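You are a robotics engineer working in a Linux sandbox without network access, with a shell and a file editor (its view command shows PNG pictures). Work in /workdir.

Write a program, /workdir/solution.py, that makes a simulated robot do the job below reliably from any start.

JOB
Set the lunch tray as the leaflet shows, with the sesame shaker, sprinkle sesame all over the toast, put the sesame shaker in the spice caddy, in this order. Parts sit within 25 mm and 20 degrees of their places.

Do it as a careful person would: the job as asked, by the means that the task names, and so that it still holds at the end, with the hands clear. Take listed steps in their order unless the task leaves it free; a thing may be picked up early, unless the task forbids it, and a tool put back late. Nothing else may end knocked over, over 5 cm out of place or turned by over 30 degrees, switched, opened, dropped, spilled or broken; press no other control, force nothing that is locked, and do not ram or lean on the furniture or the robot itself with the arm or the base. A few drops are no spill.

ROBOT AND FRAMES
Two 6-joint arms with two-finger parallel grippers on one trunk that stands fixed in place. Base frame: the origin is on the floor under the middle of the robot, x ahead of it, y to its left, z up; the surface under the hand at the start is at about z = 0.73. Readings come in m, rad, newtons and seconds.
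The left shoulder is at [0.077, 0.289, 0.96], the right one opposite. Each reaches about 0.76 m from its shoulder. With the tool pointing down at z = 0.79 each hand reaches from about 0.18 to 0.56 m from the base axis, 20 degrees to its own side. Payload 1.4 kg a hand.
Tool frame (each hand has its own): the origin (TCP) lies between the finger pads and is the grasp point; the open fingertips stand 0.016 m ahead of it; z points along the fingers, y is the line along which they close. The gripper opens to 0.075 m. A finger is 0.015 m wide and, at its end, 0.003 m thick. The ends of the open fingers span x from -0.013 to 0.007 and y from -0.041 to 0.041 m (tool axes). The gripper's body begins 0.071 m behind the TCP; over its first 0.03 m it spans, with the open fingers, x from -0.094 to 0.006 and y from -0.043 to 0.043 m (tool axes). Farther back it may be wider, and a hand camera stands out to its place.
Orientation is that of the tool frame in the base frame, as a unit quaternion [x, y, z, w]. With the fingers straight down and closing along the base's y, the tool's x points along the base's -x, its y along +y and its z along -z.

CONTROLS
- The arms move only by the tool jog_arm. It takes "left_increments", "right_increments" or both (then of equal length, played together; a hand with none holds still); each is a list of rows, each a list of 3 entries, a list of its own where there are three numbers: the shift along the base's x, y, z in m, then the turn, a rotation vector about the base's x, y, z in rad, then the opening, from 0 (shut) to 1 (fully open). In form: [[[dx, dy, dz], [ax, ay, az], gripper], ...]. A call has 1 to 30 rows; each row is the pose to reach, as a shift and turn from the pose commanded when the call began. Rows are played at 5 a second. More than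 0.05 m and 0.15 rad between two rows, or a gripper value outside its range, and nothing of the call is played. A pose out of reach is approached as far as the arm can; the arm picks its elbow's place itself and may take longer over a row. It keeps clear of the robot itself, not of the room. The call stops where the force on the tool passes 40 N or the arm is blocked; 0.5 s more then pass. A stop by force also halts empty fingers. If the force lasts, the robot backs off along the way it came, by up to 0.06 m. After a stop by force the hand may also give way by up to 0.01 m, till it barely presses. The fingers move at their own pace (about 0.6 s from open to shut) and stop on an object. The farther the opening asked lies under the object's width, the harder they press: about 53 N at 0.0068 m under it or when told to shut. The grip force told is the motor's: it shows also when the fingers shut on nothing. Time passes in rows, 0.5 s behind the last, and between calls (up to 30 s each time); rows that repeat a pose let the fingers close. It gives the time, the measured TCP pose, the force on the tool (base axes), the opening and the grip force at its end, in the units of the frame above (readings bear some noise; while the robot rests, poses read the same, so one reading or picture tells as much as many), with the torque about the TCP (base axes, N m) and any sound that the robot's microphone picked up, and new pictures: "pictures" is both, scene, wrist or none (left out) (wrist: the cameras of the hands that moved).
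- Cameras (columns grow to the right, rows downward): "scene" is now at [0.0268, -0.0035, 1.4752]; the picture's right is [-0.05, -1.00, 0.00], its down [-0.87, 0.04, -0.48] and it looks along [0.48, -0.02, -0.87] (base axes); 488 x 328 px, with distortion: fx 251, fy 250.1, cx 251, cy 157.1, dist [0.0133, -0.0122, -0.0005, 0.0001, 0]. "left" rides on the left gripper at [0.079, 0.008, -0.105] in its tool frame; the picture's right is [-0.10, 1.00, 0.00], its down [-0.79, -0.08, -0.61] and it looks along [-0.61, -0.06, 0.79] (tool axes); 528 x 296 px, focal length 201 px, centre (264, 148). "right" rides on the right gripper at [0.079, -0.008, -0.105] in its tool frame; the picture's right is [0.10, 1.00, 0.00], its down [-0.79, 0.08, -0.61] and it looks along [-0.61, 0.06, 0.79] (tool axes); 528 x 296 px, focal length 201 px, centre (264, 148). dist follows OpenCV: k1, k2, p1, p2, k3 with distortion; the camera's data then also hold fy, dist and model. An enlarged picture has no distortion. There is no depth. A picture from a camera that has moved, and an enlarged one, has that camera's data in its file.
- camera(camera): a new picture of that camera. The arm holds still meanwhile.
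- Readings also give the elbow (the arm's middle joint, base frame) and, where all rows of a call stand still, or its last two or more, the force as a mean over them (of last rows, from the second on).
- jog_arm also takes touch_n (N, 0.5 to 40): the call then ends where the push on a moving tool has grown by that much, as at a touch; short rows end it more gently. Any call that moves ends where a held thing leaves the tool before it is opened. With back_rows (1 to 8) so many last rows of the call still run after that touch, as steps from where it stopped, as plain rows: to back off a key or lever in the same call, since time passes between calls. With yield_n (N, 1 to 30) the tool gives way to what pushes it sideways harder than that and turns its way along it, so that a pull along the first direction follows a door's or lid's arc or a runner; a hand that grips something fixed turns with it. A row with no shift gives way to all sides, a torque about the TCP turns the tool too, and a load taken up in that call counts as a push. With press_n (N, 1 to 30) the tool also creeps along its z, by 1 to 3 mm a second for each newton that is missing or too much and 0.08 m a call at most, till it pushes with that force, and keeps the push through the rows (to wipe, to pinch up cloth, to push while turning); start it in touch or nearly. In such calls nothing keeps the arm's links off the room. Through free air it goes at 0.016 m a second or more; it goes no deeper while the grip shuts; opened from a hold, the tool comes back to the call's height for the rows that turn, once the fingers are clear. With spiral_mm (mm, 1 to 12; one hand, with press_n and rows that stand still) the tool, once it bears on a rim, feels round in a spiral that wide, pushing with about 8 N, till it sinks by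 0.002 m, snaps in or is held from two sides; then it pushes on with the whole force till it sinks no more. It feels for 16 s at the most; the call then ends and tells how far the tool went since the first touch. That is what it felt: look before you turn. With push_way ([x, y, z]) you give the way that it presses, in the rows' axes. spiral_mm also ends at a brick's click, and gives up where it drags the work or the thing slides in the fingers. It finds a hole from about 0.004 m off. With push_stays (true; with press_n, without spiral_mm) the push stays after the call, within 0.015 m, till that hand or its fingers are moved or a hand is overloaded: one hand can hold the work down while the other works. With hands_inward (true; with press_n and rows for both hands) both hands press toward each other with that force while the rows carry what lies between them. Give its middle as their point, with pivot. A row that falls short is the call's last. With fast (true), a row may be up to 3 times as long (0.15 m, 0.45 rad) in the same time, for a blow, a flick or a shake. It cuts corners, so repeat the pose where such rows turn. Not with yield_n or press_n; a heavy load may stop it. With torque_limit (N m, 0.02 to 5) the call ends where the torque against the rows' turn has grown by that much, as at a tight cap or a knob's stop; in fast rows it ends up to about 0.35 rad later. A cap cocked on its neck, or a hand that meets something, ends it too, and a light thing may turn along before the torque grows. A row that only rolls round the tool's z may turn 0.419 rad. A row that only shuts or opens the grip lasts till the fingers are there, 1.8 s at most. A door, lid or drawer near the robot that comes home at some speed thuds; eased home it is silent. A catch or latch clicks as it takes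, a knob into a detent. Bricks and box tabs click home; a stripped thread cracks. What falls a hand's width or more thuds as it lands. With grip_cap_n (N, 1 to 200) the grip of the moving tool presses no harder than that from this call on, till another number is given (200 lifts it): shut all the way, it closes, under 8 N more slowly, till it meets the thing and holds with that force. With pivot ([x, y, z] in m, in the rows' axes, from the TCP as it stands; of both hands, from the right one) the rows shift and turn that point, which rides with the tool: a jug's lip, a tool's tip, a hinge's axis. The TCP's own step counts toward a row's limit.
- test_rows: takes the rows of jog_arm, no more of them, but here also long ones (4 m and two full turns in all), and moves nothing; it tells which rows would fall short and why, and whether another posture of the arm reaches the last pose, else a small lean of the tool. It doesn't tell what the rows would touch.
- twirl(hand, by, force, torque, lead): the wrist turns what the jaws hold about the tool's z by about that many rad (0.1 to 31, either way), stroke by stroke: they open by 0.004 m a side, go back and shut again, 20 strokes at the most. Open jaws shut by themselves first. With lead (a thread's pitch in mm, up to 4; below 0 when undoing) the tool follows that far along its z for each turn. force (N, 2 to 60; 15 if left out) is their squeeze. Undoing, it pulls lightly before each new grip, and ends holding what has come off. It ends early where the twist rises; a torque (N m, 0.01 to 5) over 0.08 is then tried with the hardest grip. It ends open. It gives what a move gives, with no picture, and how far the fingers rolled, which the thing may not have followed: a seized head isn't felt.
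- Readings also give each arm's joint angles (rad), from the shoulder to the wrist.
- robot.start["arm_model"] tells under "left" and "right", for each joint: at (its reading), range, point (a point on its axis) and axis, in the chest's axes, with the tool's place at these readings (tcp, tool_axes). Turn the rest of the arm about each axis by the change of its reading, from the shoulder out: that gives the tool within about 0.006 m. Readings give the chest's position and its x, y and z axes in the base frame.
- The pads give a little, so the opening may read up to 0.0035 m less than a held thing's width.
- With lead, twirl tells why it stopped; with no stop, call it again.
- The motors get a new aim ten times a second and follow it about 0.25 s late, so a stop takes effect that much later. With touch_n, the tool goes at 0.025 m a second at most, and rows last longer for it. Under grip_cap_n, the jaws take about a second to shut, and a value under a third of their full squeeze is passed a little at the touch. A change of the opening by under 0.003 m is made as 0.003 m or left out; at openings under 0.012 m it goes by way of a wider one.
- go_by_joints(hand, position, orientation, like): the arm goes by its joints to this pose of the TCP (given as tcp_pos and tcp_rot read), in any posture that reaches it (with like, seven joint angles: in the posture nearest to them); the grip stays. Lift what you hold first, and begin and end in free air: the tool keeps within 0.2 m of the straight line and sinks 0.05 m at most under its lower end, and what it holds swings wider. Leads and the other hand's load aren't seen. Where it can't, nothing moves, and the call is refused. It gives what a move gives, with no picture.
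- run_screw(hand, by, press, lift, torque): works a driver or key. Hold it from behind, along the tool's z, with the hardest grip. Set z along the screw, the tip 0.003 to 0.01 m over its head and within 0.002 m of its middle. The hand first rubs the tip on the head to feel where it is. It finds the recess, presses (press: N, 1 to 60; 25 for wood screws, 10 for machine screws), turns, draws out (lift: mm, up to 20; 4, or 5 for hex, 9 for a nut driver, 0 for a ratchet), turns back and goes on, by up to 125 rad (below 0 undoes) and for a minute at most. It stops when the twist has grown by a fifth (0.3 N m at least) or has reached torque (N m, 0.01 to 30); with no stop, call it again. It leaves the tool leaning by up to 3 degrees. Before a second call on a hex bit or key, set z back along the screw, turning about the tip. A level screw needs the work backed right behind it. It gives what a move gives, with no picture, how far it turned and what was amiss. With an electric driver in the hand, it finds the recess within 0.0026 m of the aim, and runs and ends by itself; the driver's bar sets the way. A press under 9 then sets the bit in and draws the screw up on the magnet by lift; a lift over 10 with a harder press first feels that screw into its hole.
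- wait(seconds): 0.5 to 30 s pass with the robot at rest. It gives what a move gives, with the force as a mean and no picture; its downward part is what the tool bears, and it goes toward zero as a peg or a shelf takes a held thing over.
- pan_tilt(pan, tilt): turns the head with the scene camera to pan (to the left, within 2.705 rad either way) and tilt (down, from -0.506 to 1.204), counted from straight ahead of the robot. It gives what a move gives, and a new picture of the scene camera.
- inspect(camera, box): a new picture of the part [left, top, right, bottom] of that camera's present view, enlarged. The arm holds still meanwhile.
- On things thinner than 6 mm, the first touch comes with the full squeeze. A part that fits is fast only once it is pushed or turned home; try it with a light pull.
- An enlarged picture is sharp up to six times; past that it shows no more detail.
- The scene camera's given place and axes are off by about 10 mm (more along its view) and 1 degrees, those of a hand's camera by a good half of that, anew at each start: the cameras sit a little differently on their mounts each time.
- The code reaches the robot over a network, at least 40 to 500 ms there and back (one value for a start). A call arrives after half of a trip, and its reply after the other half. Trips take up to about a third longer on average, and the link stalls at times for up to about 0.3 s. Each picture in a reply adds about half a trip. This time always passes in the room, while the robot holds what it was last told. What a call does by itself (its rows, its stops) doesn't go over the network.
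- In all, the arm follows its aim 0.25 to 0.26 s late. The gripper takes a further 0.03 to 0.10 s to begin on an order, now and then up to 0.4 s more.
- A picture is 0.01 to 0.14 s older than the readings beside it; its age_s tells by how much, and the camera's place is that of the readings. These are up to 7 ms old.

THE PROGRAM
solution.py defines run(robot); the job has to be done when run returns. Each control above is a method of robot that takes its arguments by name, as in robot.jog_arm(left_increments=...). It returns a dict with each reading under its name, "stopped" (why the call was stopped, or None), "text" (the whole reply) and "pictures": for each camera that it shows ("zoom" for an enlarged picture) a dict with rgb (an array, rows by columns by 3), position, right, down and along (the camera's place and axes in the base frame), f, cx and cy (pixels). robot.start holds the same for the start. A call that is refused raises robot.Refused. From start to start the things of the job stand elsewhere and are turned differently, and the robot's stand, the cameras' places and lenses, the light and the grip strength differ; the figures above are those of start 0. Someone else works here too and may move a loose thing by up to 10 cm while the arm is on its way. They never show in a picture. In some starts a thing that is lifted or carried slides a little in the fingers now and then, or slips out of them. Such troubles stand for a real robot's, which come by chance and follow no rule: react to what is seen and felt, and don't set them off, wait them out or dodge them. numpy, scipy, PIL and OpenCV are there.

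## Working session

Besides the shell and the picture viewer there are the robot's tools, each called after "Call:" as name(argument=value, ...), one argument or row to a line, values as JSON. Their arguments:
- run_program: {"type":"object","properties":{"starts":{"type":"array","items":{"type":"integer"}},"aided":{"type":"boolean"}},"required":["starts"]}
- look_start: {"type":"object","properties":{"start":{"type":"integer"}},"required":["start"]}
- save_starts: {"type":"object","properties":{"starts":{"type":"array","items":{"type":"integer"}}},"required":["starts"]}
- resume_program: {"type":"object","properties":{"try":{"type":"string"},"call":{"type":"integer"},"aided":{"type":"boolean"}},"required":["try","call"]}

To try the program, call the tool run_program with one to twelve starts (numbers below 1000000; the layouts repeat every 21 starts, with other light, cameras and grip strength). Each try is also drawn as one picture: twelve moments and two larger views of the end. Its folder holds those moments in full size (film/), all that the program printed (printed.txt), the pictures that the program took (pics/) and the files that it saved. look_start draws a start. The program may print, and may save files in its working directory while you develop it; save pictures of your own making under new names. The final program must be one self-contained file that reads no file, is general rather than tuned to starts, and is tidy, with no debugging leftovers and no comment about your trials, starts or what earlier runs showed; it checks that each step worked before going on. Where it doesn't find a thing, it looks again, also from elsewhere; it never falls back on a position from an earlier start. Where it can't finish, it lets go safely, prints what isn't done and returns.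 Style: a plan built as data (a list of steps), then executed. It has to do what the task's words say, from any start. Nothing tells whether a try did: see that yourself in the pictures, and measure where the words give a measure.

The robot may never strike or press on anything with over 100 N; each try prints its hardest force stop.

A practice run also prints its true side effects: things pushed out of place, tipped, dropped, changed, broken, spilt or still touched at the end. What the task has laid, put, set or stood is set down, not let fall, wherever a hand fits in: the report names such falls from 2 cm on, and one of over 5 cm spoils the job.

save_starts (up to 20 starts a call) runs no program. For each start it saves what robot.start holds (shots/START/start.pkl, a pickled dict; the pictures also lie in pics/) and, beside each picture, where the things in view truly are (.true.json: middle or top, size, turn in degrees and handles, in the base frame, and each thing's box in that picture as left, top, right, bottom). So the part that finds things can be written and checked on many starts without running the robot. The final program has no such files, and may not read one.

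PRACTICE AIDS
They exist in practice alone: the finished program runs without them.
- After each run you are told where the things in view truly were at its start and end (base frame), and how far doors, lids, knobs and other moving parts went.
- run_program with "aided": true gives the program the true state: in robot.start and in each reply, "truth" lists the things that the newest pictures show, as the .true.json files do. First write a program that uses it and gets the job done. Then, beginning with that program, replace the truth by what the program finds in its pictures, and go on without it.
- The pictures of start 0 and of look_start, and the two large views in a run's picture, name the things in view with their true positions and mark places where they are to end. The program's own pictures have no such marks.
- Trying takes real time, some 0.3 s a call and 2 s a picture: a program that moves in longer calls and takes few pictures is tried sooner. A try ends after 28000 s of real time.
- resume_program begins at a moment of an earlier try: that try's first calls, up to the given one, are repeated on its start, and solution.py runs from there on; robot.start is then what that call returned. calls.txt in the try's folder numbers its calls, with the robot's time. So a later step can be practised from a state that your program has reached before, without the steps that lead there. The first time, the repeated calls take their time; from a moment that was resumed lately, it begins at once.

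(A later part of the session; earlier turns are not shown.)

```bash
cd /workdir; cat src/e_motion.py src/h_job.py
```

```text
# ---------------------------------------------------------------- one arm

BACKLASH = np.array([0.0007, 0.0035, 0.002, 0.012, 0.009, 0.010])
FLEX = np.array([0.0, 0.0, 0.0, 0.14, 0.21, 0.0])
# What may be wrong with the readings: the arm's stand, the tool, each joint's zero, each joint's passing play.
ERROR_SPREAD = np.array([0.015, 0.015, 0.012, 0.012, 0.012, 0.02] + [0.002] * 3 + [0.007] * 3
                        + [0.002, 0.002, 0.004, 0.04, 0.025, 0.035] + [0.002, 0.002, 0.001, 0.004, 0.004, 0.006])
STAND, TOOL, ZERO, PLAY = (slice(k, k + 6) for k in range(0, 24, 6))
SPARE = 0.05


def joint_line(*stops):
    """Closely spaced joint angles from stop to stop."""
    parts = [np.linspace(a, b, int(abs(b - a).max() / 0.04) + 2) for a, b in zip(stops, stops[1:])]
    return np.vstack(parts)


class Arm:
    """Moves one arm in the frame of the scene camera, and learns from the hand's camera where it truly is."""

    def __init__(self, robot, hand):
        self.robot, self.hand = robot, hand
        self.errors, self.covariance = np.zeros(24), np.diag(ERROR_SPREAD ** 2)
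        self.slack, self.opening = np.zeros(6), OPENING
        self.gains, self.calibrated = np.ones(3), False
        self.held = self.grip = None
        self.q = np.zeros(6)
        self.read(robot.start)
        self.lens = View(robot.start["pictures"][hand])
        self.mount = inverse(chain(hand, self.q)[0]) @ self.lens.given

    def read(self, reply):
        q = np.delete(reply[self.hand + "_joint angles"], 2)
        keep = np.ones(24)
        keep[PLAY] = np.exp(-np.linalg.norm(q - self.q) / 1.0)
        self.errors = self.errors * keep
        self.covariance = self.covariance * np.outer(keep, keep) + np.diag((1 - keep ** 2) * ERROR_SPREAD ** 2)
        self.q, self.width = q, reply[self.hand + "_width"]
        return reply

    def model(self, q, errors):
        """The true stand, joint offsets and tool offset under these errors."""
        tool, points, axes = chain(self.hand, q)
        lever = (points[..., 4, :] + tool[..., :3, 3])[..., None, :] / 2 - points
        offsets = errors[ZERO] + errors[PLAY] + FLEX * np.sum(np.cross(lever, -UP) * axes, -1)
        base = frame(shoulder(self.hand))
        return nudged(base, errors[STAND]) @ inverse(base), offsets, nudged(frame(), errors[TOOL])

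    def tool_at(self, q, errors=None):
        stand, offsets, tip = self.model(q, self.errors if errors is None else errors)
        return stand @ chain(self.hand, q + offsets)[0] @ tip

    @property
    def tool(self):
        return self.tool_at(self.q)

    def joints(self, tools):
        """The joint readings that bring the tool to these true poses, and the room left to the limits."""
        stand, _, tip = self.model(self.q, self.errors)
        q, room = joints_for(self.hand, inverse(stand) @ tools @ inverse(tip))
        q = q - self.model(q, self.errors)[1]
        return q, np.minimum(room, np.minimum(q - JOINT_LOW, JOINT_HIGH - q).min(-1))

    def links(self, q):
        """The true tool poses, and the points and axes of the joints."""
        stand, offsets, tip = self.model(q, self.errors)
        tools, points, axes = chain(self.hand, q + offsets)
        return stand @ tools @ tip, apply(stand, points), axes

    def camera(self):
        """Where the hand's camera should be, that pose's covariance, and how it changes with the errors."""
        pose = self.tool @ self.mount
        slopes = np.array([gap(pose, self.tool_at(self.q, self.errors + 1e-4 * e) @ self.mount) / 1e-4
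                           for e in np.eye(24)]).T
        return pose, slopes @ self.covariance @ slopes.T, slopes

    def learn(self, found, information):
        """Takes in the camera's pose that a picture gave, fitted with camera() as its prior."""
        expected, spread, slopes = self.camera()
        gain = self.covariance @ slopes.T @ np.linalg.inv(spread)
        left = np.linalg.inv(np.linalg.inv(spread) + information)
        self.errors = self.errors + gain @ gap(expected, found)
        self.covariance = self.covariance - gain @ (spread - left) @ gain.T

    def play(self, joints, rests=2, **options):
        """One call through these joint angles, with the joints' backlash taken up."""
        start, last, rows = chain(self.hand, self.q + BACKLASH * self.slack)[0], self.q, []
        for q in joints:
            self.slack, last = np.clip(self.slack + (q - last) / 0.003, -1, 1), q
            step = gap(start, chain(self.hand, q + BACKLASH * self.slack)[0])
            rows.append([step[:3].tolist(), step[3:].tolist(), self.opening / OPENING])
        try:
            reply = self.read(self.robot.jog_arm(**{self.hand + "_increments": rows + rows[-1:] * rests}, **options))
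        except self.robot.Refused as refusal:
            raise Trouble(f"a move was refused: {refusal}")
        if self.held and self.width < 0.4 * HOLDS[self.held].width:
            name, self.held = self.held, None
            raise Trouble(f"the {name} slipped out of the fingers")
        if "out of reach" in reply["text"] or reply["stopped"]:
            raise Trouble(f"the {self.hand} arm was stopped: {reply['stopped'] or 'out of reach'}")
        return reply

    def follow(self, path, speed=0.04):
        """Along closely spaced joint angles, setting off and stopping gently; speed is in metres per row."""
        path = np.vstack([self.q, path])
        tools = chain(self.hand, path)[0]
        steps = np.maximum(np.linalg.norm(np.diff(tools[:, :3, 3], axis=0), axis=1),
                           0.35 * np.linalg.norm(rotvec(tools[1:, :3, :3] @ inverse(tools[:-1])[:, :3, :3]), axis=1))
        along = np.r_[0, np.cumsum(steps + 1e-9)]
        calls = int(along[-1] / (17 * speed)) + 1
        share = np.linspace(0, 1, int(1.5 * along[-1] / calls / speed) + 3)[1:]
        for k in range(calls):
            stations = (k + share ** 2 * (3 - 2 * share)) * along[-1] / calls
            self.play(np.transpose([np.interp(stations, along, q) for q in path.T]), rests=2 * (k == calls - 1))

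    def reach(self, tool, speed=0.015, within=0.0015):
        """Straight to a true pose nearby, going after what is left of the way."""
        q, room = self.joints(tool)
        if room < 0:
            raise Trouble("a pose is out of reach")
        for _ in range(3):
            self.follow(joint_line(self.q, q), speed)
            if np.linalg.norm(gap(self.tool, tool) * [1, 1, 1, 0.08, 0.08, 0.04]) < within:
                break

    def fingers(self, opening, force=200):
        self.opening = float(np.clip(opening, 0, OPENING))
        self.play([self.q], rests=2 if opening else 7, grip_cap_n=force)

    def box_round(self, point, width):
        """The part of the hand's picture, that many pixels wide, that shows a point."""
        self.lens.pose = self.tool @ self.mount
        half = self.lens.size * width / self.lens.size[0] / 2
        middle = np.clip(self.lens.project(point), half, self.lens.size - half)
        return np.r_[middle - half, middle + half].astype(int).tolist()

    def view(self, box=None):
        """What the hand's camera sees, all of it or enlarged, with the hand itself blocked out."""
        reply = self.robot.inspect(camera=self.hand, box=box) if box else self.robot.camera(camera=self.hand)
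        view = View(reply["pictures"]["zoom" if box else self.hand], self.gains, self.mount)
        margin = int(view.f / 70) + 1
        for side, k in product((-1, 1), range(len(FINGER) - 1)):
            view.block(finger_corners(self.width, side)[4 * k:4 * k + 8], margin)
        view.block(BODY_CORNERS, margin)
        view.pose = self.tool @ self.mount
        return view



# ---------------------------------------------------------------- handling things

def take(world, arm, name, grip):
    """Comes down on a thing, looking on the way, grips it and lifts it clear."""
    hold = HOLDS[name]

    def over():
        return standoff(name, world.poses[name], world.poses[name] @ grip)

    stops = route(arm, arm.joints(over())[0], world.poses, hold.opening)
    arm.opening = hold.opening
    arm.follow(joint_line(*stops[:-1]))
    world.look(arm, name)
    arm.reach(over(), 0.03, 0.003)
    world.look(arm, name)
    arm.reach(over(), within=0.002)
    arm.reach(world.poses[name] @ grip)
    arm.fingers(0.0, hold.force)
    if not max(hold.width - 0.007, 0.4 * hold.width) < arm.width < hold.width + 0.006:
        arm.fingers(hold.opening)
        raise Trouble(f"the fingers didn't close on the {name}")
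    arm.held, arm.grip = name, inverse(world.poses[name]) @ arm.tool
    world.taken.add(name)
    start = world.poses[name]
    rise = rise_needed(apply(start, thing_points(name))[None], without(world.poses, name))[0]
    hover(world, arm, lambda: shifted(start, max(rise, 0.012) * UP))


def hover(world, arm, goal, anchor=None):
    """Brings the held thing to a pose nearby, and corrects that till the camera sees it there and level."""
    points = thing_points(arm.held)
    for _ in range(4):
        arm.reach(goal() @ arm.grip, 0.008, 0.002)
        world.look(arm, anchor)
        if abs(apply(world.poses[arm.held], points) - apply(goal(), points)).max() < 0.004:
            return


def carry(world, arm, goal):
    """Brings the held thing over a goal; returns the turn about its axis that suits there, or None if none does."""
    name, start = arm.held, upright(arm.tool @ inverse(arm.grip))
    others, spins = without(world.poses, name), spins_of(name)
    costs = grip_costs(arm, name, goal, release_pose(name, goal, spins @ arm.grip), release_width(name), others, 0.0)
    costs += [0.15 * abs(wrap(yaw_of(goal @ spin) - yaw_of(start))) for spin in spins]
    for k in np.argsort(costs)[:np.isfinite(costs).sum()]:
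        if travel(world, arm, goal @ spins[k]):
            return spins[k]
    return None


def travel(world, arm, goal):
    """Carries the held thing upright to just over a pose, if there is a way."""
    start = shifted(upright(arm.tool @ inverse(arm.grip)), -0.012 * UP)
    way = carry_route(arm, arm.held, arm.grip, start, goal, without(world.poses, arm.held))
    if way:
        arm.follow(joint_line(arm.q, way[1][0]), 0.01)
        arm.follow(way[1], HOLDS[arm.held].speed)
        world.put(arm.held, arm.tool @ inverse(arm.grip))
    return bool(way)


def set_down(world, arm, goal, anchor=None):
    """Lowers the held thing from over its goal, looking on the way, and lets it go."""
    name = arm.held
    world.look(arm, anchor)
    height = world.poses[name][2, 3] - goal()[2, 3]
    for stop in (height, 0.02) if height > 0.04 else (height,):
        hover(world, arm, lambda: shifted(goal(), max(stop, 0.012) * UP), anchor)
    tool = release_pose(name, goal(), arm.grip)
    arm.reach(shifted(tool, 0.004 * UP), 0.008)
    arm.follow(joint_line(arm.q, arm.joints(shifted(tool, -0.0015 * UP))[0]), 0.004)
    let_go(world, arm, goal())


def let_go(world, arm, pose):
    name, arm.held = arm.held, None
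    arm.fingers(max(arm.width + 0.011, 0.013))
    world.put(name, pose)
    arm.follow(joint_line(arm.q, arm.joints(standoff(name, pose, arm.tool))[0]), 0.012)


def hold_aside(world, arm):
    """Brings the held thing over a free spot on the arm's own side, and returns its pose on that spot."""
    spots = free_spots(arm.held, world.poses)
    spots = spots[np.argsort(np.linalg.norm(spots[:, :2] - [0.3, 0.45 * SIDE[arm.hand]], axis=1))]
    for spot, turned in product(spread_out(spots, 40), (0.0, -0.6, 0.6)):
        pose = frame(spot, about(2, yaw_of(arm.tool @ inverse(arm.grip)) + turned))
        spin = carry(world, arm, pose)
        if spin is not None:
            return pose @ spin
    raise Trouble(f"no free spot for the {arm.held}")


def set_aside(world, arm):
    pose = hold_aside(world, arm)
    set_down(world, arm, lambda: pose)


def fetch(world, name, goal, further=None):
    """The arm that holds a thing with a grip that suits its goal; a thing that has none is moved to where it has."""
    for _ in range(5):
        for arm in world.arms:
            if arm.held == name:
                return arm
        world.require(name)
        choice, relay = choose_grip(world.arms, name, world.poses[name], goal(), world.poses, further), None
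        if choice is None and name != "straw":
            relay = choose_relay(world.arms, name, goal(), world.poses, further)
            choice = relay is not None and choose_grip(world.arms, name, world.poses[name], relay, world.poses)
        if not choice:
            break
        _, arm, grip = choice
        if not arm.calibrated:
            world.calibrate(arm)
            world.park(arm)
            continue
        take(world, arm, name, grip)
        if relay is not None:
            spin = carry(world, arm, relay)
            if spin is None:
                raise Trouble(f"no way to carry the {name}")
            set_down(world, arm, lambda: relay @ spin)
            world.survey()
    raise Trouble(f"no grip for the {name}")


def bring(world, step, further=None):
    """Holds a step's thing over its place; returns the arm and that place's pose as a function."""
    world.require(step.anchor)

    def goal():
        return world.poses[step.anchor] @ frame(step.place)

    for _ in range(2):
        arm = fetch(world, step.thing, goal, further)
        spin = carry(world, arm, goal())
        if spin is not None:
            return arm, lambda: goal() @ spin
        if step.thing != "straw":
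            set_aside(world, arm)
            world.survey()
    raise Trouble(f"no way to carry the {step.thing}")


def set_thing(world, step):
    arm, goal = bring(world, step)
    set_down(world, arm, goal, step.anchor)


# ---------------------------------------------------------------- the straw

def straw_end(world, arm):
    """Where an enlarged picture shows the straw to end on the milk's top, from the hole: toward the camera, across.

    Also returns those two directions, and the line of sight scaled to sink by 1.
    """
    view = world.hand_view(arm, arm.box_round(apply(world.poses["milk"], [0, 0, MILK_TOP]), 130))
    spreads = {"milk": looseness(0.003, 0.001, 0.003, 0.02)}
    poses, seen, _ = fit(view, {"milk": world.poses["milk"]}, spreads, reaches=(24, 16, 10, 6, 4, 3))
    hole = apply(poses["milk"], [0, 0, MILK_TOP])
    sight = hole - view.pose[:3, 3]
    toward = unit(-sight * [1, 1, 0])
    axes = np.array([toward, np.cross(UP, toward)])
    red = cv2.morphologyEx(np.uint8(view.layer("red") > 0.4), cv2.MORPH_OPEN, np.ones((5, 5)))
    points = (view.on_level(np.argwhere(red)[:, ::-1], hole[2]) - hole) @ axes.T
    points = points[np.linalg.norm(points, axis=1) < 0.025]
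    if seen["milk"][0] < 0.3 or not len(points):
        raise Trouble("the straw and its hole aren't both seen")
    world.poses["milk"] = poses["milk"]
    farthest = points[:, 0].max()
    return np.array([farthest, points[points[:, 0] > farthest - 0.004, 1].mean()]), axes, sight / -sight[2]


def in_hole(world, arm):
    """Whether the straw is seen to be cut off by the hole's near edge."""
    toward, across = straw_end(world, arm)[0]
    return HOLE_RADIUS - 0.0016 < toward < HOLE_RADIUS + 0.0008 and abs(across) < 0.0019


def enter_hole(world, arm, goal):
    """Lines the straw's tip up with the hole and goes gently along the line of sight; tells whether it went in."""
    def lower(shift, height):
        tool = shifted(goal() @ arm.grip, (MILK_TOP - SEAT + height) * UP)
        tool[:2, 3] = (arm.tool[:3, 3] + shift + apply(inverse(arm.grip), [0, 0, 0]) @ (arm.tool - tool)[:3, :3].T)[:2]
        arm.follow(joint_line(arm.q, arm.joints(tool)[0]), 0.003)
        return np.linalg.norm(gap(arm.tool, tool)[:3])

    for _ in range(8):
        end, axes, sight = straw_end(world, arm)
        height = (arm.tool @ inverse(arm.grip))[2, 3] - goal()[2, 3] + SEAT - MILK_TOP
        shift = ([STRAW_RADIUS, 0] - end) @ axes
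        if np.linalg.norm(shift) < 0.0013 and height < 0.007:
            lower(shift + sight * (height + 0.001), -0.005)
            if not in_hole(world, arm):
                return False
            return lower(np.zeros(3), -0.017) < 0.006 and in_hole(world, arm)
        lower(shift + sight * (height - 0.0045), 0.0045)
    return False


def stick_in(world, step):
    """Tries the straw in the hole till it is seen to be in, then slides it to the bottom."""
    arm, goal = bring(world, step, sight_cost)
    world.look(arm, step.anchor)
    for _ in range(8):
        hover(world, arm, lambda: shifted(goal(), (MILK_TOP - SEAT + 0.012) * UP), step.anchor)
        if enter_hole(world, arm, goal):
            arm.follow(joint_line(arm.q, arm.joints(shifted(goal(), 0.002 * UP) @ arm.grip)[0]), 0.006)
            return let_go(world, arm, goal())
        arm.follow(joint_line(arm.q, arm.joints(shifted(arm.tool, 0.03 * UP))[0]), 0.006)
    raise Trouble("the straw doesn't find the hole")


# ---------------------------------------------------------------- the sesame

TOAST_SPOTS = grid([-0.035, 0.0, 0.035], [-0.033, 0.0, 0.033], [0.022])[[0, 1, 2, 5, 4, 3, 6, 7, 8]]
SHAKE = 0.045


def sprinkle(world, step):
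    """Tips the shaker over the toast and shakes it over each spot that is still bare."""
    world.require(step.anchor)
    spots = apply(world.poses[step.anchor], TOAST_SPOTS[world.bare_spots()])
    arm = fetch(world, step.thing, lambda: world.poses[step.thing] if "caddy" not in world.poses else
                world.poses["caddy"] @ frame([0, 0, CADDY_FLOOR]),
                lambda arm, grip: choose_pour(arm, grip, spots, world.poses)[0])
    cost, shakers = choose_pour(arm, arm.grip, spots, world.poses)
    if not np.isfinite(cost) or not travel(world, arm, shifted(shakers[0], -0.012 * UP)):
        set_aside(world, arm)
        raise Trouble("the shaker can't be tipped over the toast with this grip")
    world.look(arm, "plate")
    tipping = arm.joints(shakers[:len(POUR_ANGLES)] @ arm.grip)[0]
    arm.follow(tipping, 0.03)
    try:
        for shaker in shakers[len(POUR_ANGLES):]:
            low, high = (arm.joints(shifted(shaker, -back * shaker[:3, 2]) @ arm.grip)[0] for back in (0.0, SHAKE))
            arm.follow(joint_line(arm.q, low), 0.02)
            arm.play([high, low] * 2, fast=True)
        world.rounds += 1
    finally:
        if arm.held:
            arm.follow(tipping[::-1], 0.03)
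    world.look(arm)
    hold_aside(world, arm)


# ---------------------------------------------------------------- the job

class Step(NamedTuple):
    """What is done with a thing, and its place in the frame of an anchor; the tray's x is the leaflet's right."""
    act: Callable
    thing: str
    anchor: str
    place: tuple = (0.0, 0.0, 0.0)


PLAN = [
    Step(set_thing, "plate", "tray", (-0.072, -0.031, TRAY_FLOOR)),
    Step(set_thing, "bowl", "tray", (0.106, -0.025, TRAY_FLOOR)),
    Step(set_thing, "salad", "tray", (0.025, 0.082, TRAY_FLOOR)),
    Step(set_thing, "milk", "tray", (0.135, 0.089, TRAY_FLOOR)),
    Step(stick_in, "straw", "milk", (0.0, 0.0, SEAT)),
    Step(set_thing, "mandarin", "tray", (-0.134, 0.097, TRAY_FLOOR)),
    Step(set_thing, "jelly", "tray", (-0.062, 0.099, TRAY_FLOOR)),
    Step(set_thing, "spoon", "tray", (0.086, -0.107, TRAY_FLOOR)),
    Step(sprinkle, "shaker", "toast"),
    Step(set_thing, "shaker", "caddy", (0.0, 0.0, CADDY_FLOOR)),
]
TRIES = 5


def is_done(world, step):
    """Whether the latest pictures show a step's result."""
    if step.act is sprinkle:
        return world.rounds > 2 or not world.bare_spots().any()
    if world.missing & {step.thing, step.anchor} or any(arm.held == step.thing for arm in world.arms):
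        return False
    off = inverse(world.poses[step.anchor] @ frame(step.place)) @ world.poses[step.thing]
    period = SHAPES[step.thing].period
    return np.linalg.norm(off[:2, 3]) < 0.016 and (not period or abs(wrap(yaw_of(off), period)) < np.radians(13))


def run(robot):
    world, tries = World(robot), dict.fromkeys(PLAN, 0)
    while True:
        world.survey()
        left = [step for step in PLAN if not is_done(world, step)]
        if not left or tries[left[0]] == TRIES:
            break
        step = left[0]
        tries[step] += 1
        try:
            for arm in world.arms:
                if arm.held not in (None, step.thing):
                    set_aside(world, arm)
            step.act(world, step)
        except Trouble as trouble:
            print(f"{step.thing}: {trouble}")
            for arm in world.arms:
                if arm.held:
                    hold_aside(world, arm)
    for arm in world.arms:
        if arm.held:
            set_aside(world, arm)
        world.park(arm)
    for step in left:
        print(f"Not done: {step.act.__name__} {step.thing}, {step.anchor}")
```

```bash
cd /workdir; cat src/a_base.py src/b_things.py
```

```text
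"""Sets a school lunch tray as its leaflet shows, sprinkles sesame on the toast, stows the shaker."""
from itertools import product
from typing import Callable, NamedTuple

import cv2
import numpy as np
from scipy.linalg import block_diag
from scipy.optimize import least_squares
from scipy.spatial.transform import Rotation

# ---------------------------------------------------------------- geometry

TABLE = 0.73
UP = np.array([0.0, 0.0, 1.0])
DOWN = np.diag([-1.0, 1.0, -1.0])
SIDE = {"left": 1.0, "right": -1.0}


class Trouble(Exception):
    """Something isn't as expected; the step has to start again from a fresh look."""


def turn(vector):
    return Rotation.from_rotvec(vector).as_matrix()


def rotvec(matrix):
    return Rotation.from_matrix(matrix).as_rotvec()


def about(axis, angle):
    """Rotation matrices about the x (0), y (1) or z (2) axis, for one angle or an array of them."""
    angle = np.asarray(angle, float)
    m = np.zeros(angle.shape + (3, 3))
    i, j = (axis + 1) % 3, (axis + 2) % 3
    m[..., axis, axis] = 1.0
    m[..., i, i] = m[..., j, j] = np.cos(angle)
    m[..., j, i] = np.sin(angle)
    m[..., i, j] = -np.sin(angle)
    return m


def frame(position=(0.0, 0.0, 0.0), rotation=np.eye(3)):
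    """Homogeneous transforms, for one pose or arrays of them."""
    position, rotation = np.asarray(position, float), np.asarray(rotation, float)
    m = np.zeros(np.broadcast_shapes(position.shape[:-1], rotation.shape[:-2]) + (4, 4))
    m[..., :3, :3], m[..., :3, 3], m[..., 3, 3] = rotation, position, 1.0
    return m


def inverse(pose):
    back = np.swapaxes(pose[..., :3, :3], -1, -2)
    return frame(-(back @ pose[..., :3, 3:])[..., 0], back)


def apply(pose, points):
    return np.asarray(points) @ np.swapaxes(pose[..., :3, :3], -1, -2) + (
        pose[..., None, :3, 3] if pose.ndim > 2 else pose[:3, 3])


def shifted(pose, vector):
    return frame(pose[..., :3, 3] + vector, pose[..., :3, :3])


def nudged(pose, twist):
    """The pose shifted by twist[:3] and turned about its own origin by twist[3:] (base axes)."""
    return frame(pose[:3, 3] + twist[:3], turn(twist[3:]) @ pose[:3, :3])


def gap(start, end):
    """The twist that nudges start onto end."""
    return np.r_[end[:3, 3] - start[:3, 3], rotvec(end[:3, :3] @ start[:3, :3].T)]


def yaw_of(pose):
    return np.arctan2(pose[1, 0], pose[0, 0])


def tilt_of(pose):
    return np.arccos(np.clip(pose[..., 2, 2], -1, 1))


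def upright(pose):
    """The pose turned the shortest way till its z is vertical."""
    axis = np.cross(pose[:3, 2], UP)
    return nudged(pose, np.r_[0, 0, 0, axis * tilt_of(pose) / max(np.linalg.norm(axis), 1e-9)])


def looseness(shift, rise, tilt, spin, lever=(0.0, 0.0, 0.0)):
    """The covariance of a pose that may shift, and turn about a point at that lever from its origin."""
    carry = np.eye(6)
    carry[:3, 3:] = np.cross(np.eye(3), lever)
    return carry @ np.diag(np.maximum([shift, shift, rise, tilt, tilt, spin], 1e-5) ** 2) @ carry.T


def wrap(angle, period=2 * np.pi):
    return (angle + period / 2) % period - period / 2


def unit(vector):
    return vector / np.linalg.norm(vector, axis=-1, keepdims=True)


def ramp(value, low, high):
    return np.clip((value - low) / (high - low), 0.0, 1.0)


def circle(radius, z, count=72, x=0.0):
    a = np.arange(count) * 2 * np.pi / count
    return np.c_[x + radius * np.cos(a), radius * np.sin(a), np.full(count, z)]


def lathe(*profile):
    return np.vstack([circle(radius, z) for radius, z in profile])


def oblong(half_x, half_y, corner, z, x=0.0):
    """Points round a rectangle with rounded corners."""
    a = np.linspace(0, np.pi / 2, 7)
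    arc = np.c_[half_x - corner + corner * np.cos(a), half_y - corner + corner * np.sin(a)]
    t = np.linspace(0, 1, 6, endpoint=False)
    quarter = np.vstack([arc, np.c_[t * (half_x - corner), np.full(6, half_y)],
                         np.c_[np.full(6, half_x), t * (half_y - corner)]])
    flat = np.vstack([quarter * sign for sign in ((1, 1), (-1, 1), (-1, -1), (1, -1))])
    return np.c_[flat[:, 0] + x, flat[:, 1], np.full(len(flat), z)]


def grid(xs, ys, zs):
    return np.stack(np.meshgrid(xs, ys, zs), -1).reshape(-1, 3).astype(float)


# ---------------------------------------------------------------- the things

TRAY_FLOOR = 0.004
CADDY_FLOOR = 0.005
HANDLE_X = -0.020
MILK_TOP = 0.072
HOLE_RADIUS = 0.00375
STRAW_RADIUS = 0.0022
SEAT = 0.003


class Shape:
    """What a thing looks like, in its own frame (origin under its middle).

    outlines: (colour, points) whose convex hull is seen as an edge of that colour.
    probes:   (colour, weight, points at one height) that tell it from everything else.
    period:   the turn after which it looks the same; None for round things.
    """

    def __init__(self, outlines, probes, period=None, needs=0.5, hides=True):
        self.outlines, self.probes, self.period, self.needs, self.hides = outlines, probes, period, needs, hides
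        self.points = np.vstack([points for _, points in outlines])


def disc(radius, z):
    return lathe(*[(r, z) for r in np.linspace(0.2, 1, 5) * radius])


def line(x0, x1, y, z):
    return grid(np.linspace(x0, x1, 40), np.atleast_1d(y), [z])


SHAPES = {
    "tray": Shape(
        [("yellow", np.vstack([oblong(0.180, 0.140, 0.028, 0.016), oblong(0.178, 0.138, 0.026, 0.0)]))],
        [("yellow", 1.0, oblong(0.174, 0.134, 0.02, 0.016)), ("yellow", -1.0, oblong(0.190, 0.150, 0.03, 0.016))],
        np.pi, needs=0.4, hides=False),
    "leaflet": Shape(
        [("pale", np.vstack([grid([-0.21, 0.21], [0.0], [0.0]), grid([-0.21, 0.21], [0.12], [0.265])]))],
        [("pale", 0.5, line(-0.2, 0.2, 0.008, 0.0)), ("pale", -0.5, line(-0.2, 0.2, -0.008, 0.0)),
         ("pale", 0.5, grid([-0.203, 0.203], [0.02], [0.044])), ("pale", -0.5, grid([-0.218, 0.218], [0.02], [0.044]))],
        2 * np.pi),
    "plate": Shape(
        [("pale", lathe((0.094, 0.020), (0.0933, 0.017)))],
        [("pale", 1.0, circle(0.090, 0.020)), ("pale", -1.0, circle(0.104, 0.012))], needs=0.45),
    "toast": Shape(
        [("crumb", oblong(0.061, 0.056, 0.012, 0.020))],
        [("pale", -1.0, oblong(0.056, 0.051, 0.008, 0.020)), ("pale", 1.0, oblong(0.067, 0.062, 0.040, 0.018))],
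        np.pi, needs=0.3, hides=False),
    "bowl": Shape(
        [("pale", lathe((0.056, 0.057), (0.049, 0.020), (0.032, 0.0)))],
        [("pale", 0.5, circle(0.054, 0.057)), ("red", 0.5, disc(0.036, 0.042)), ("pale", -0.5, circle(0.066, 0.05))]),
    "salad": Shape(
        [("pale", lathe((0.044, 0.035), (0.0345, 0.005)))],
        [("pale", 1.0, circle(0.041, 0.035)), ("pale", -0.8, circle(0.053, 0.03)), ("red", -1.0, disc(0.03, 0.035)),
         ("blue", -3.0, disc(0.035, 0.035))]),
    "milk": Shape(
        [("carton", np.vstack([oblong(0.027, 0.027, 0.001, z) for z in (0.0, 0.072)])), ("blue", circle(0.008, 0.072))],
        [("blue", 0.5, circle(0.0065, 0.072)), ("pale", 0.3, circle(0.014, 0.072)), ("blue", -0.3, circle(0.014, 0.072)),
         ("pale", 0.3, oblong(0.024, 0.024, 0.001, 0.072)), ("pale", -0.3, oblong(0.031, 0.031, 0.001, 0.072))],
        np.pi / 2),
    "mandarin": Shape(
        [("orange", lathe((0.012, 0.039), (0.0205, 0.0353), (0.0246, 0.0295), (0.027, 0.020), (0.0246, 0.0105),
                          (0.0205, 0.0047), (0.012, 0.0)))],
        [("orange", 1.0, disc(0.022, 0.022)), ("orange", -1.0, circle(0.036, 0.022))]),
    "jelly": Shape(
        [("cup", lathe((0.026, 0.0335), (0.018, 0.0))), ("purple", circle(0.0085, 0.0335))],
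        [("purple", 0.4, disc(0.006, 0.034)), ("pale", 0.3, circle(0.013, 0.034)), ("purple", -0.3, circle(0.013, 0.034)),
         ("purple", 0.3, circle(0.0195, 0.034))]),
    "spoon": Shape(
        [("green", np.vstack([oblong(0.0545, 0.006, 0.004, z, HANDLE_X) for z in (0.001, 0.007)])),
         ("pale", circle(0.016, 0.007) * [1.25, 1, 1] + [0.0555, 0, 0])],
        [("green", 0.7, line(-0.07, 0.03, 0.0, 0.005)), ("green", -0.7, line(-0.07, 0.03, [-0.014, 0.014], 0.005)),
         ("pale", 0.3, disc(0.012, 0.005) + [0.056, 0, 0])],
        2 * np.pi, hides=False),
    "straw": Shape(
        [("red", lathe((STRAW_RADIUS, 0.0), (STRAW_RADIUS, 0.125)))],
        [probe for z in np.linspace(0.04, 0.12, 6)
         for probe in (("red", 1 / 6, circle(0.0005, z)), ("red", -1 / 6, circle(0.011, z)))]
        + [("red", -0.3, circle(0.0005, 0.14))],
        needs=0.4),
    "shaker": Shape(
        [("collar", lathe((0.0118, 0.086), (0.0118, 0.078)))],
        [("green", 0.8, circle(0.010, 0.083)), ("green", -1.5, circle(0.019, 0.084)), ("pale", 0.4, disc(0.014, 0.012))],
        needs=0.4, hides=False),
    "caddy": Shape(
        [("dark", np.vstack([oblong(0.049, 0.039, 0.008, z) for z in (0.0, 0.020)]))],
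        [("dark", 0.5, oblong(0.044, 0.034, 0.006, 0.012)), ("dark", 0.5, oblong(0.025, 0.018, 0.006, 0.012)),
         ("dark", -1.0, oblong(0.062, 0.052, 0.012, 0.012))],
        np.pi, needs=0.4),
}


class Solid(NamedTuple):
    """An upright prism with rounded corners, in its thing's frame; with a wall, only its rim."""
    half_x: float
    half_y: float
    corner: float
    top: float
    wall: float = 0.0
    x: float = 0.0
    y: float = 0.0


def cylinder(radius, top):
    return [Solid(radius, radius, radius, top)]


SOLIDS = {
    "tray": [Solid(0.180, 0.140, 0.028, TRAY_FLOOR), Solid(0.180, 0.140, 0.028, 0.016, wall=0.007)],
    "leaflet": [Solid(0.215, 0.1, 0.0, 0.09 * (k + 1), y=0.095 + 0.02 * k) for k in range(3)],
    "plate": cylinder(0.094, 0.020),
    "toast": [Solid(0.063, 0.060, 0.012, 0.022)],
    "bowl": cylinder(0.056, 0.057),
    "salad": cylinder(0.044, 0.036),
    "milk": [Solid(0.027, 0.027, 0.001, 0.072)],
    "mandarin": cylinder(0.027, 0.040),
    "jelly": cylinder(0.026, 0.034),
    "spoon": [Solid(0.0755, 0.007, 0.004, 0.008), Solid(0.020, 0.016, 0.016, 0.008, x=0.0555)],
    "rest": [Solid(0.006, 0.016, 0.0, 0.005, x=x) for x in (-0.040, 0.025)],
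    "straw": cylinder(0.007, 0.125),
    "holder": cylinder(0.028, 0.030),
    "shaker": cylinder(0.021, 0.086),
    "caddy": [Solid(0.050, 0.040, 0.008, CADDY_FLOOR), Solid(0.050, 0.040, 0.008, 0.022, wall=0.006)],
    "robot": [Solid(0.16, 0.44, 0.0, 0.13)],
}


class Hold(NamedTuple):
    """How a thing is gripped: at one of some points of its own frame, with the fingers closing along its y."""
    points: list
    depth: float            # how far the fingertips reach past that point
    width: float
    opening: float
    force: float
    spins: int              # the turns about its axis that leave it the same
    flare: float = 0.0      # how far the gripped wall leans outward
    leans: tuple = (0.0,)   # how far the fingers may lean against the gripped faces
    speed: float = 0.03     # metres per row while it is carried


HOLDS = {
    "plate": Hold([(0, 0.0925, 0.020)], 0.012, 0.003, 0.020, 200, 36, flare=0.3, speed=0.02),
    "bowl": Hold([(0, 0.0545, 0.057)], 0.013, 0.003, 0.020, 200, 24, flare=0.19, speed=0.016),
    "salad": Hold([(0, 0.0425, 0.035)], 0.012, 0.003, 0.016, 200, 24, flare=0.3, speed=0.02),
    "milk": Hold([(0, 0, 0.050)], 0.014, 0.054, 0.075, 8, 4),
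    "mandarin": Hold([(0, 0, 0.021)], 0.011, 0.054, 0.072, 6, 24),
    "jelly": Hold([(0, 0, 0.032)], 0.013, 0.052, 0.070, 6, 24),
    "spoon": Hold([(x, 0, 0.004) for x in (-0.005, -0.018, -0.060)], 0.004, 0.012, 0.026, 25, 1,
                  leans=tuple(np.linspace(-0.72, 0.72, 13))),
    "straw": Hold([(0, 0, 0.108), (0, 0, 0.094)], 0.012, 0.005, 0.026, 8, 24),
    "shaker": Hold([(0, 0, 0.048)], 0.014, 0.042, 0.066, 25, 24),
}


def riders(name, poses):
    """What lies on the named thing or sticks in it."""
    return [rider for rider, carrier in (("toast", "plate"), ("straw", "milk")) if carrier == name
            and rider in poses and name in poses and np.linalg.norm((poses[rider] - poses[name])[:2, 3]) < 0.028]


def without(poses, name):
    """All things but one and its riders."""
    return {other: pose for other, pose in poses.items() if other not in (name, *riders(name, poses))}
```

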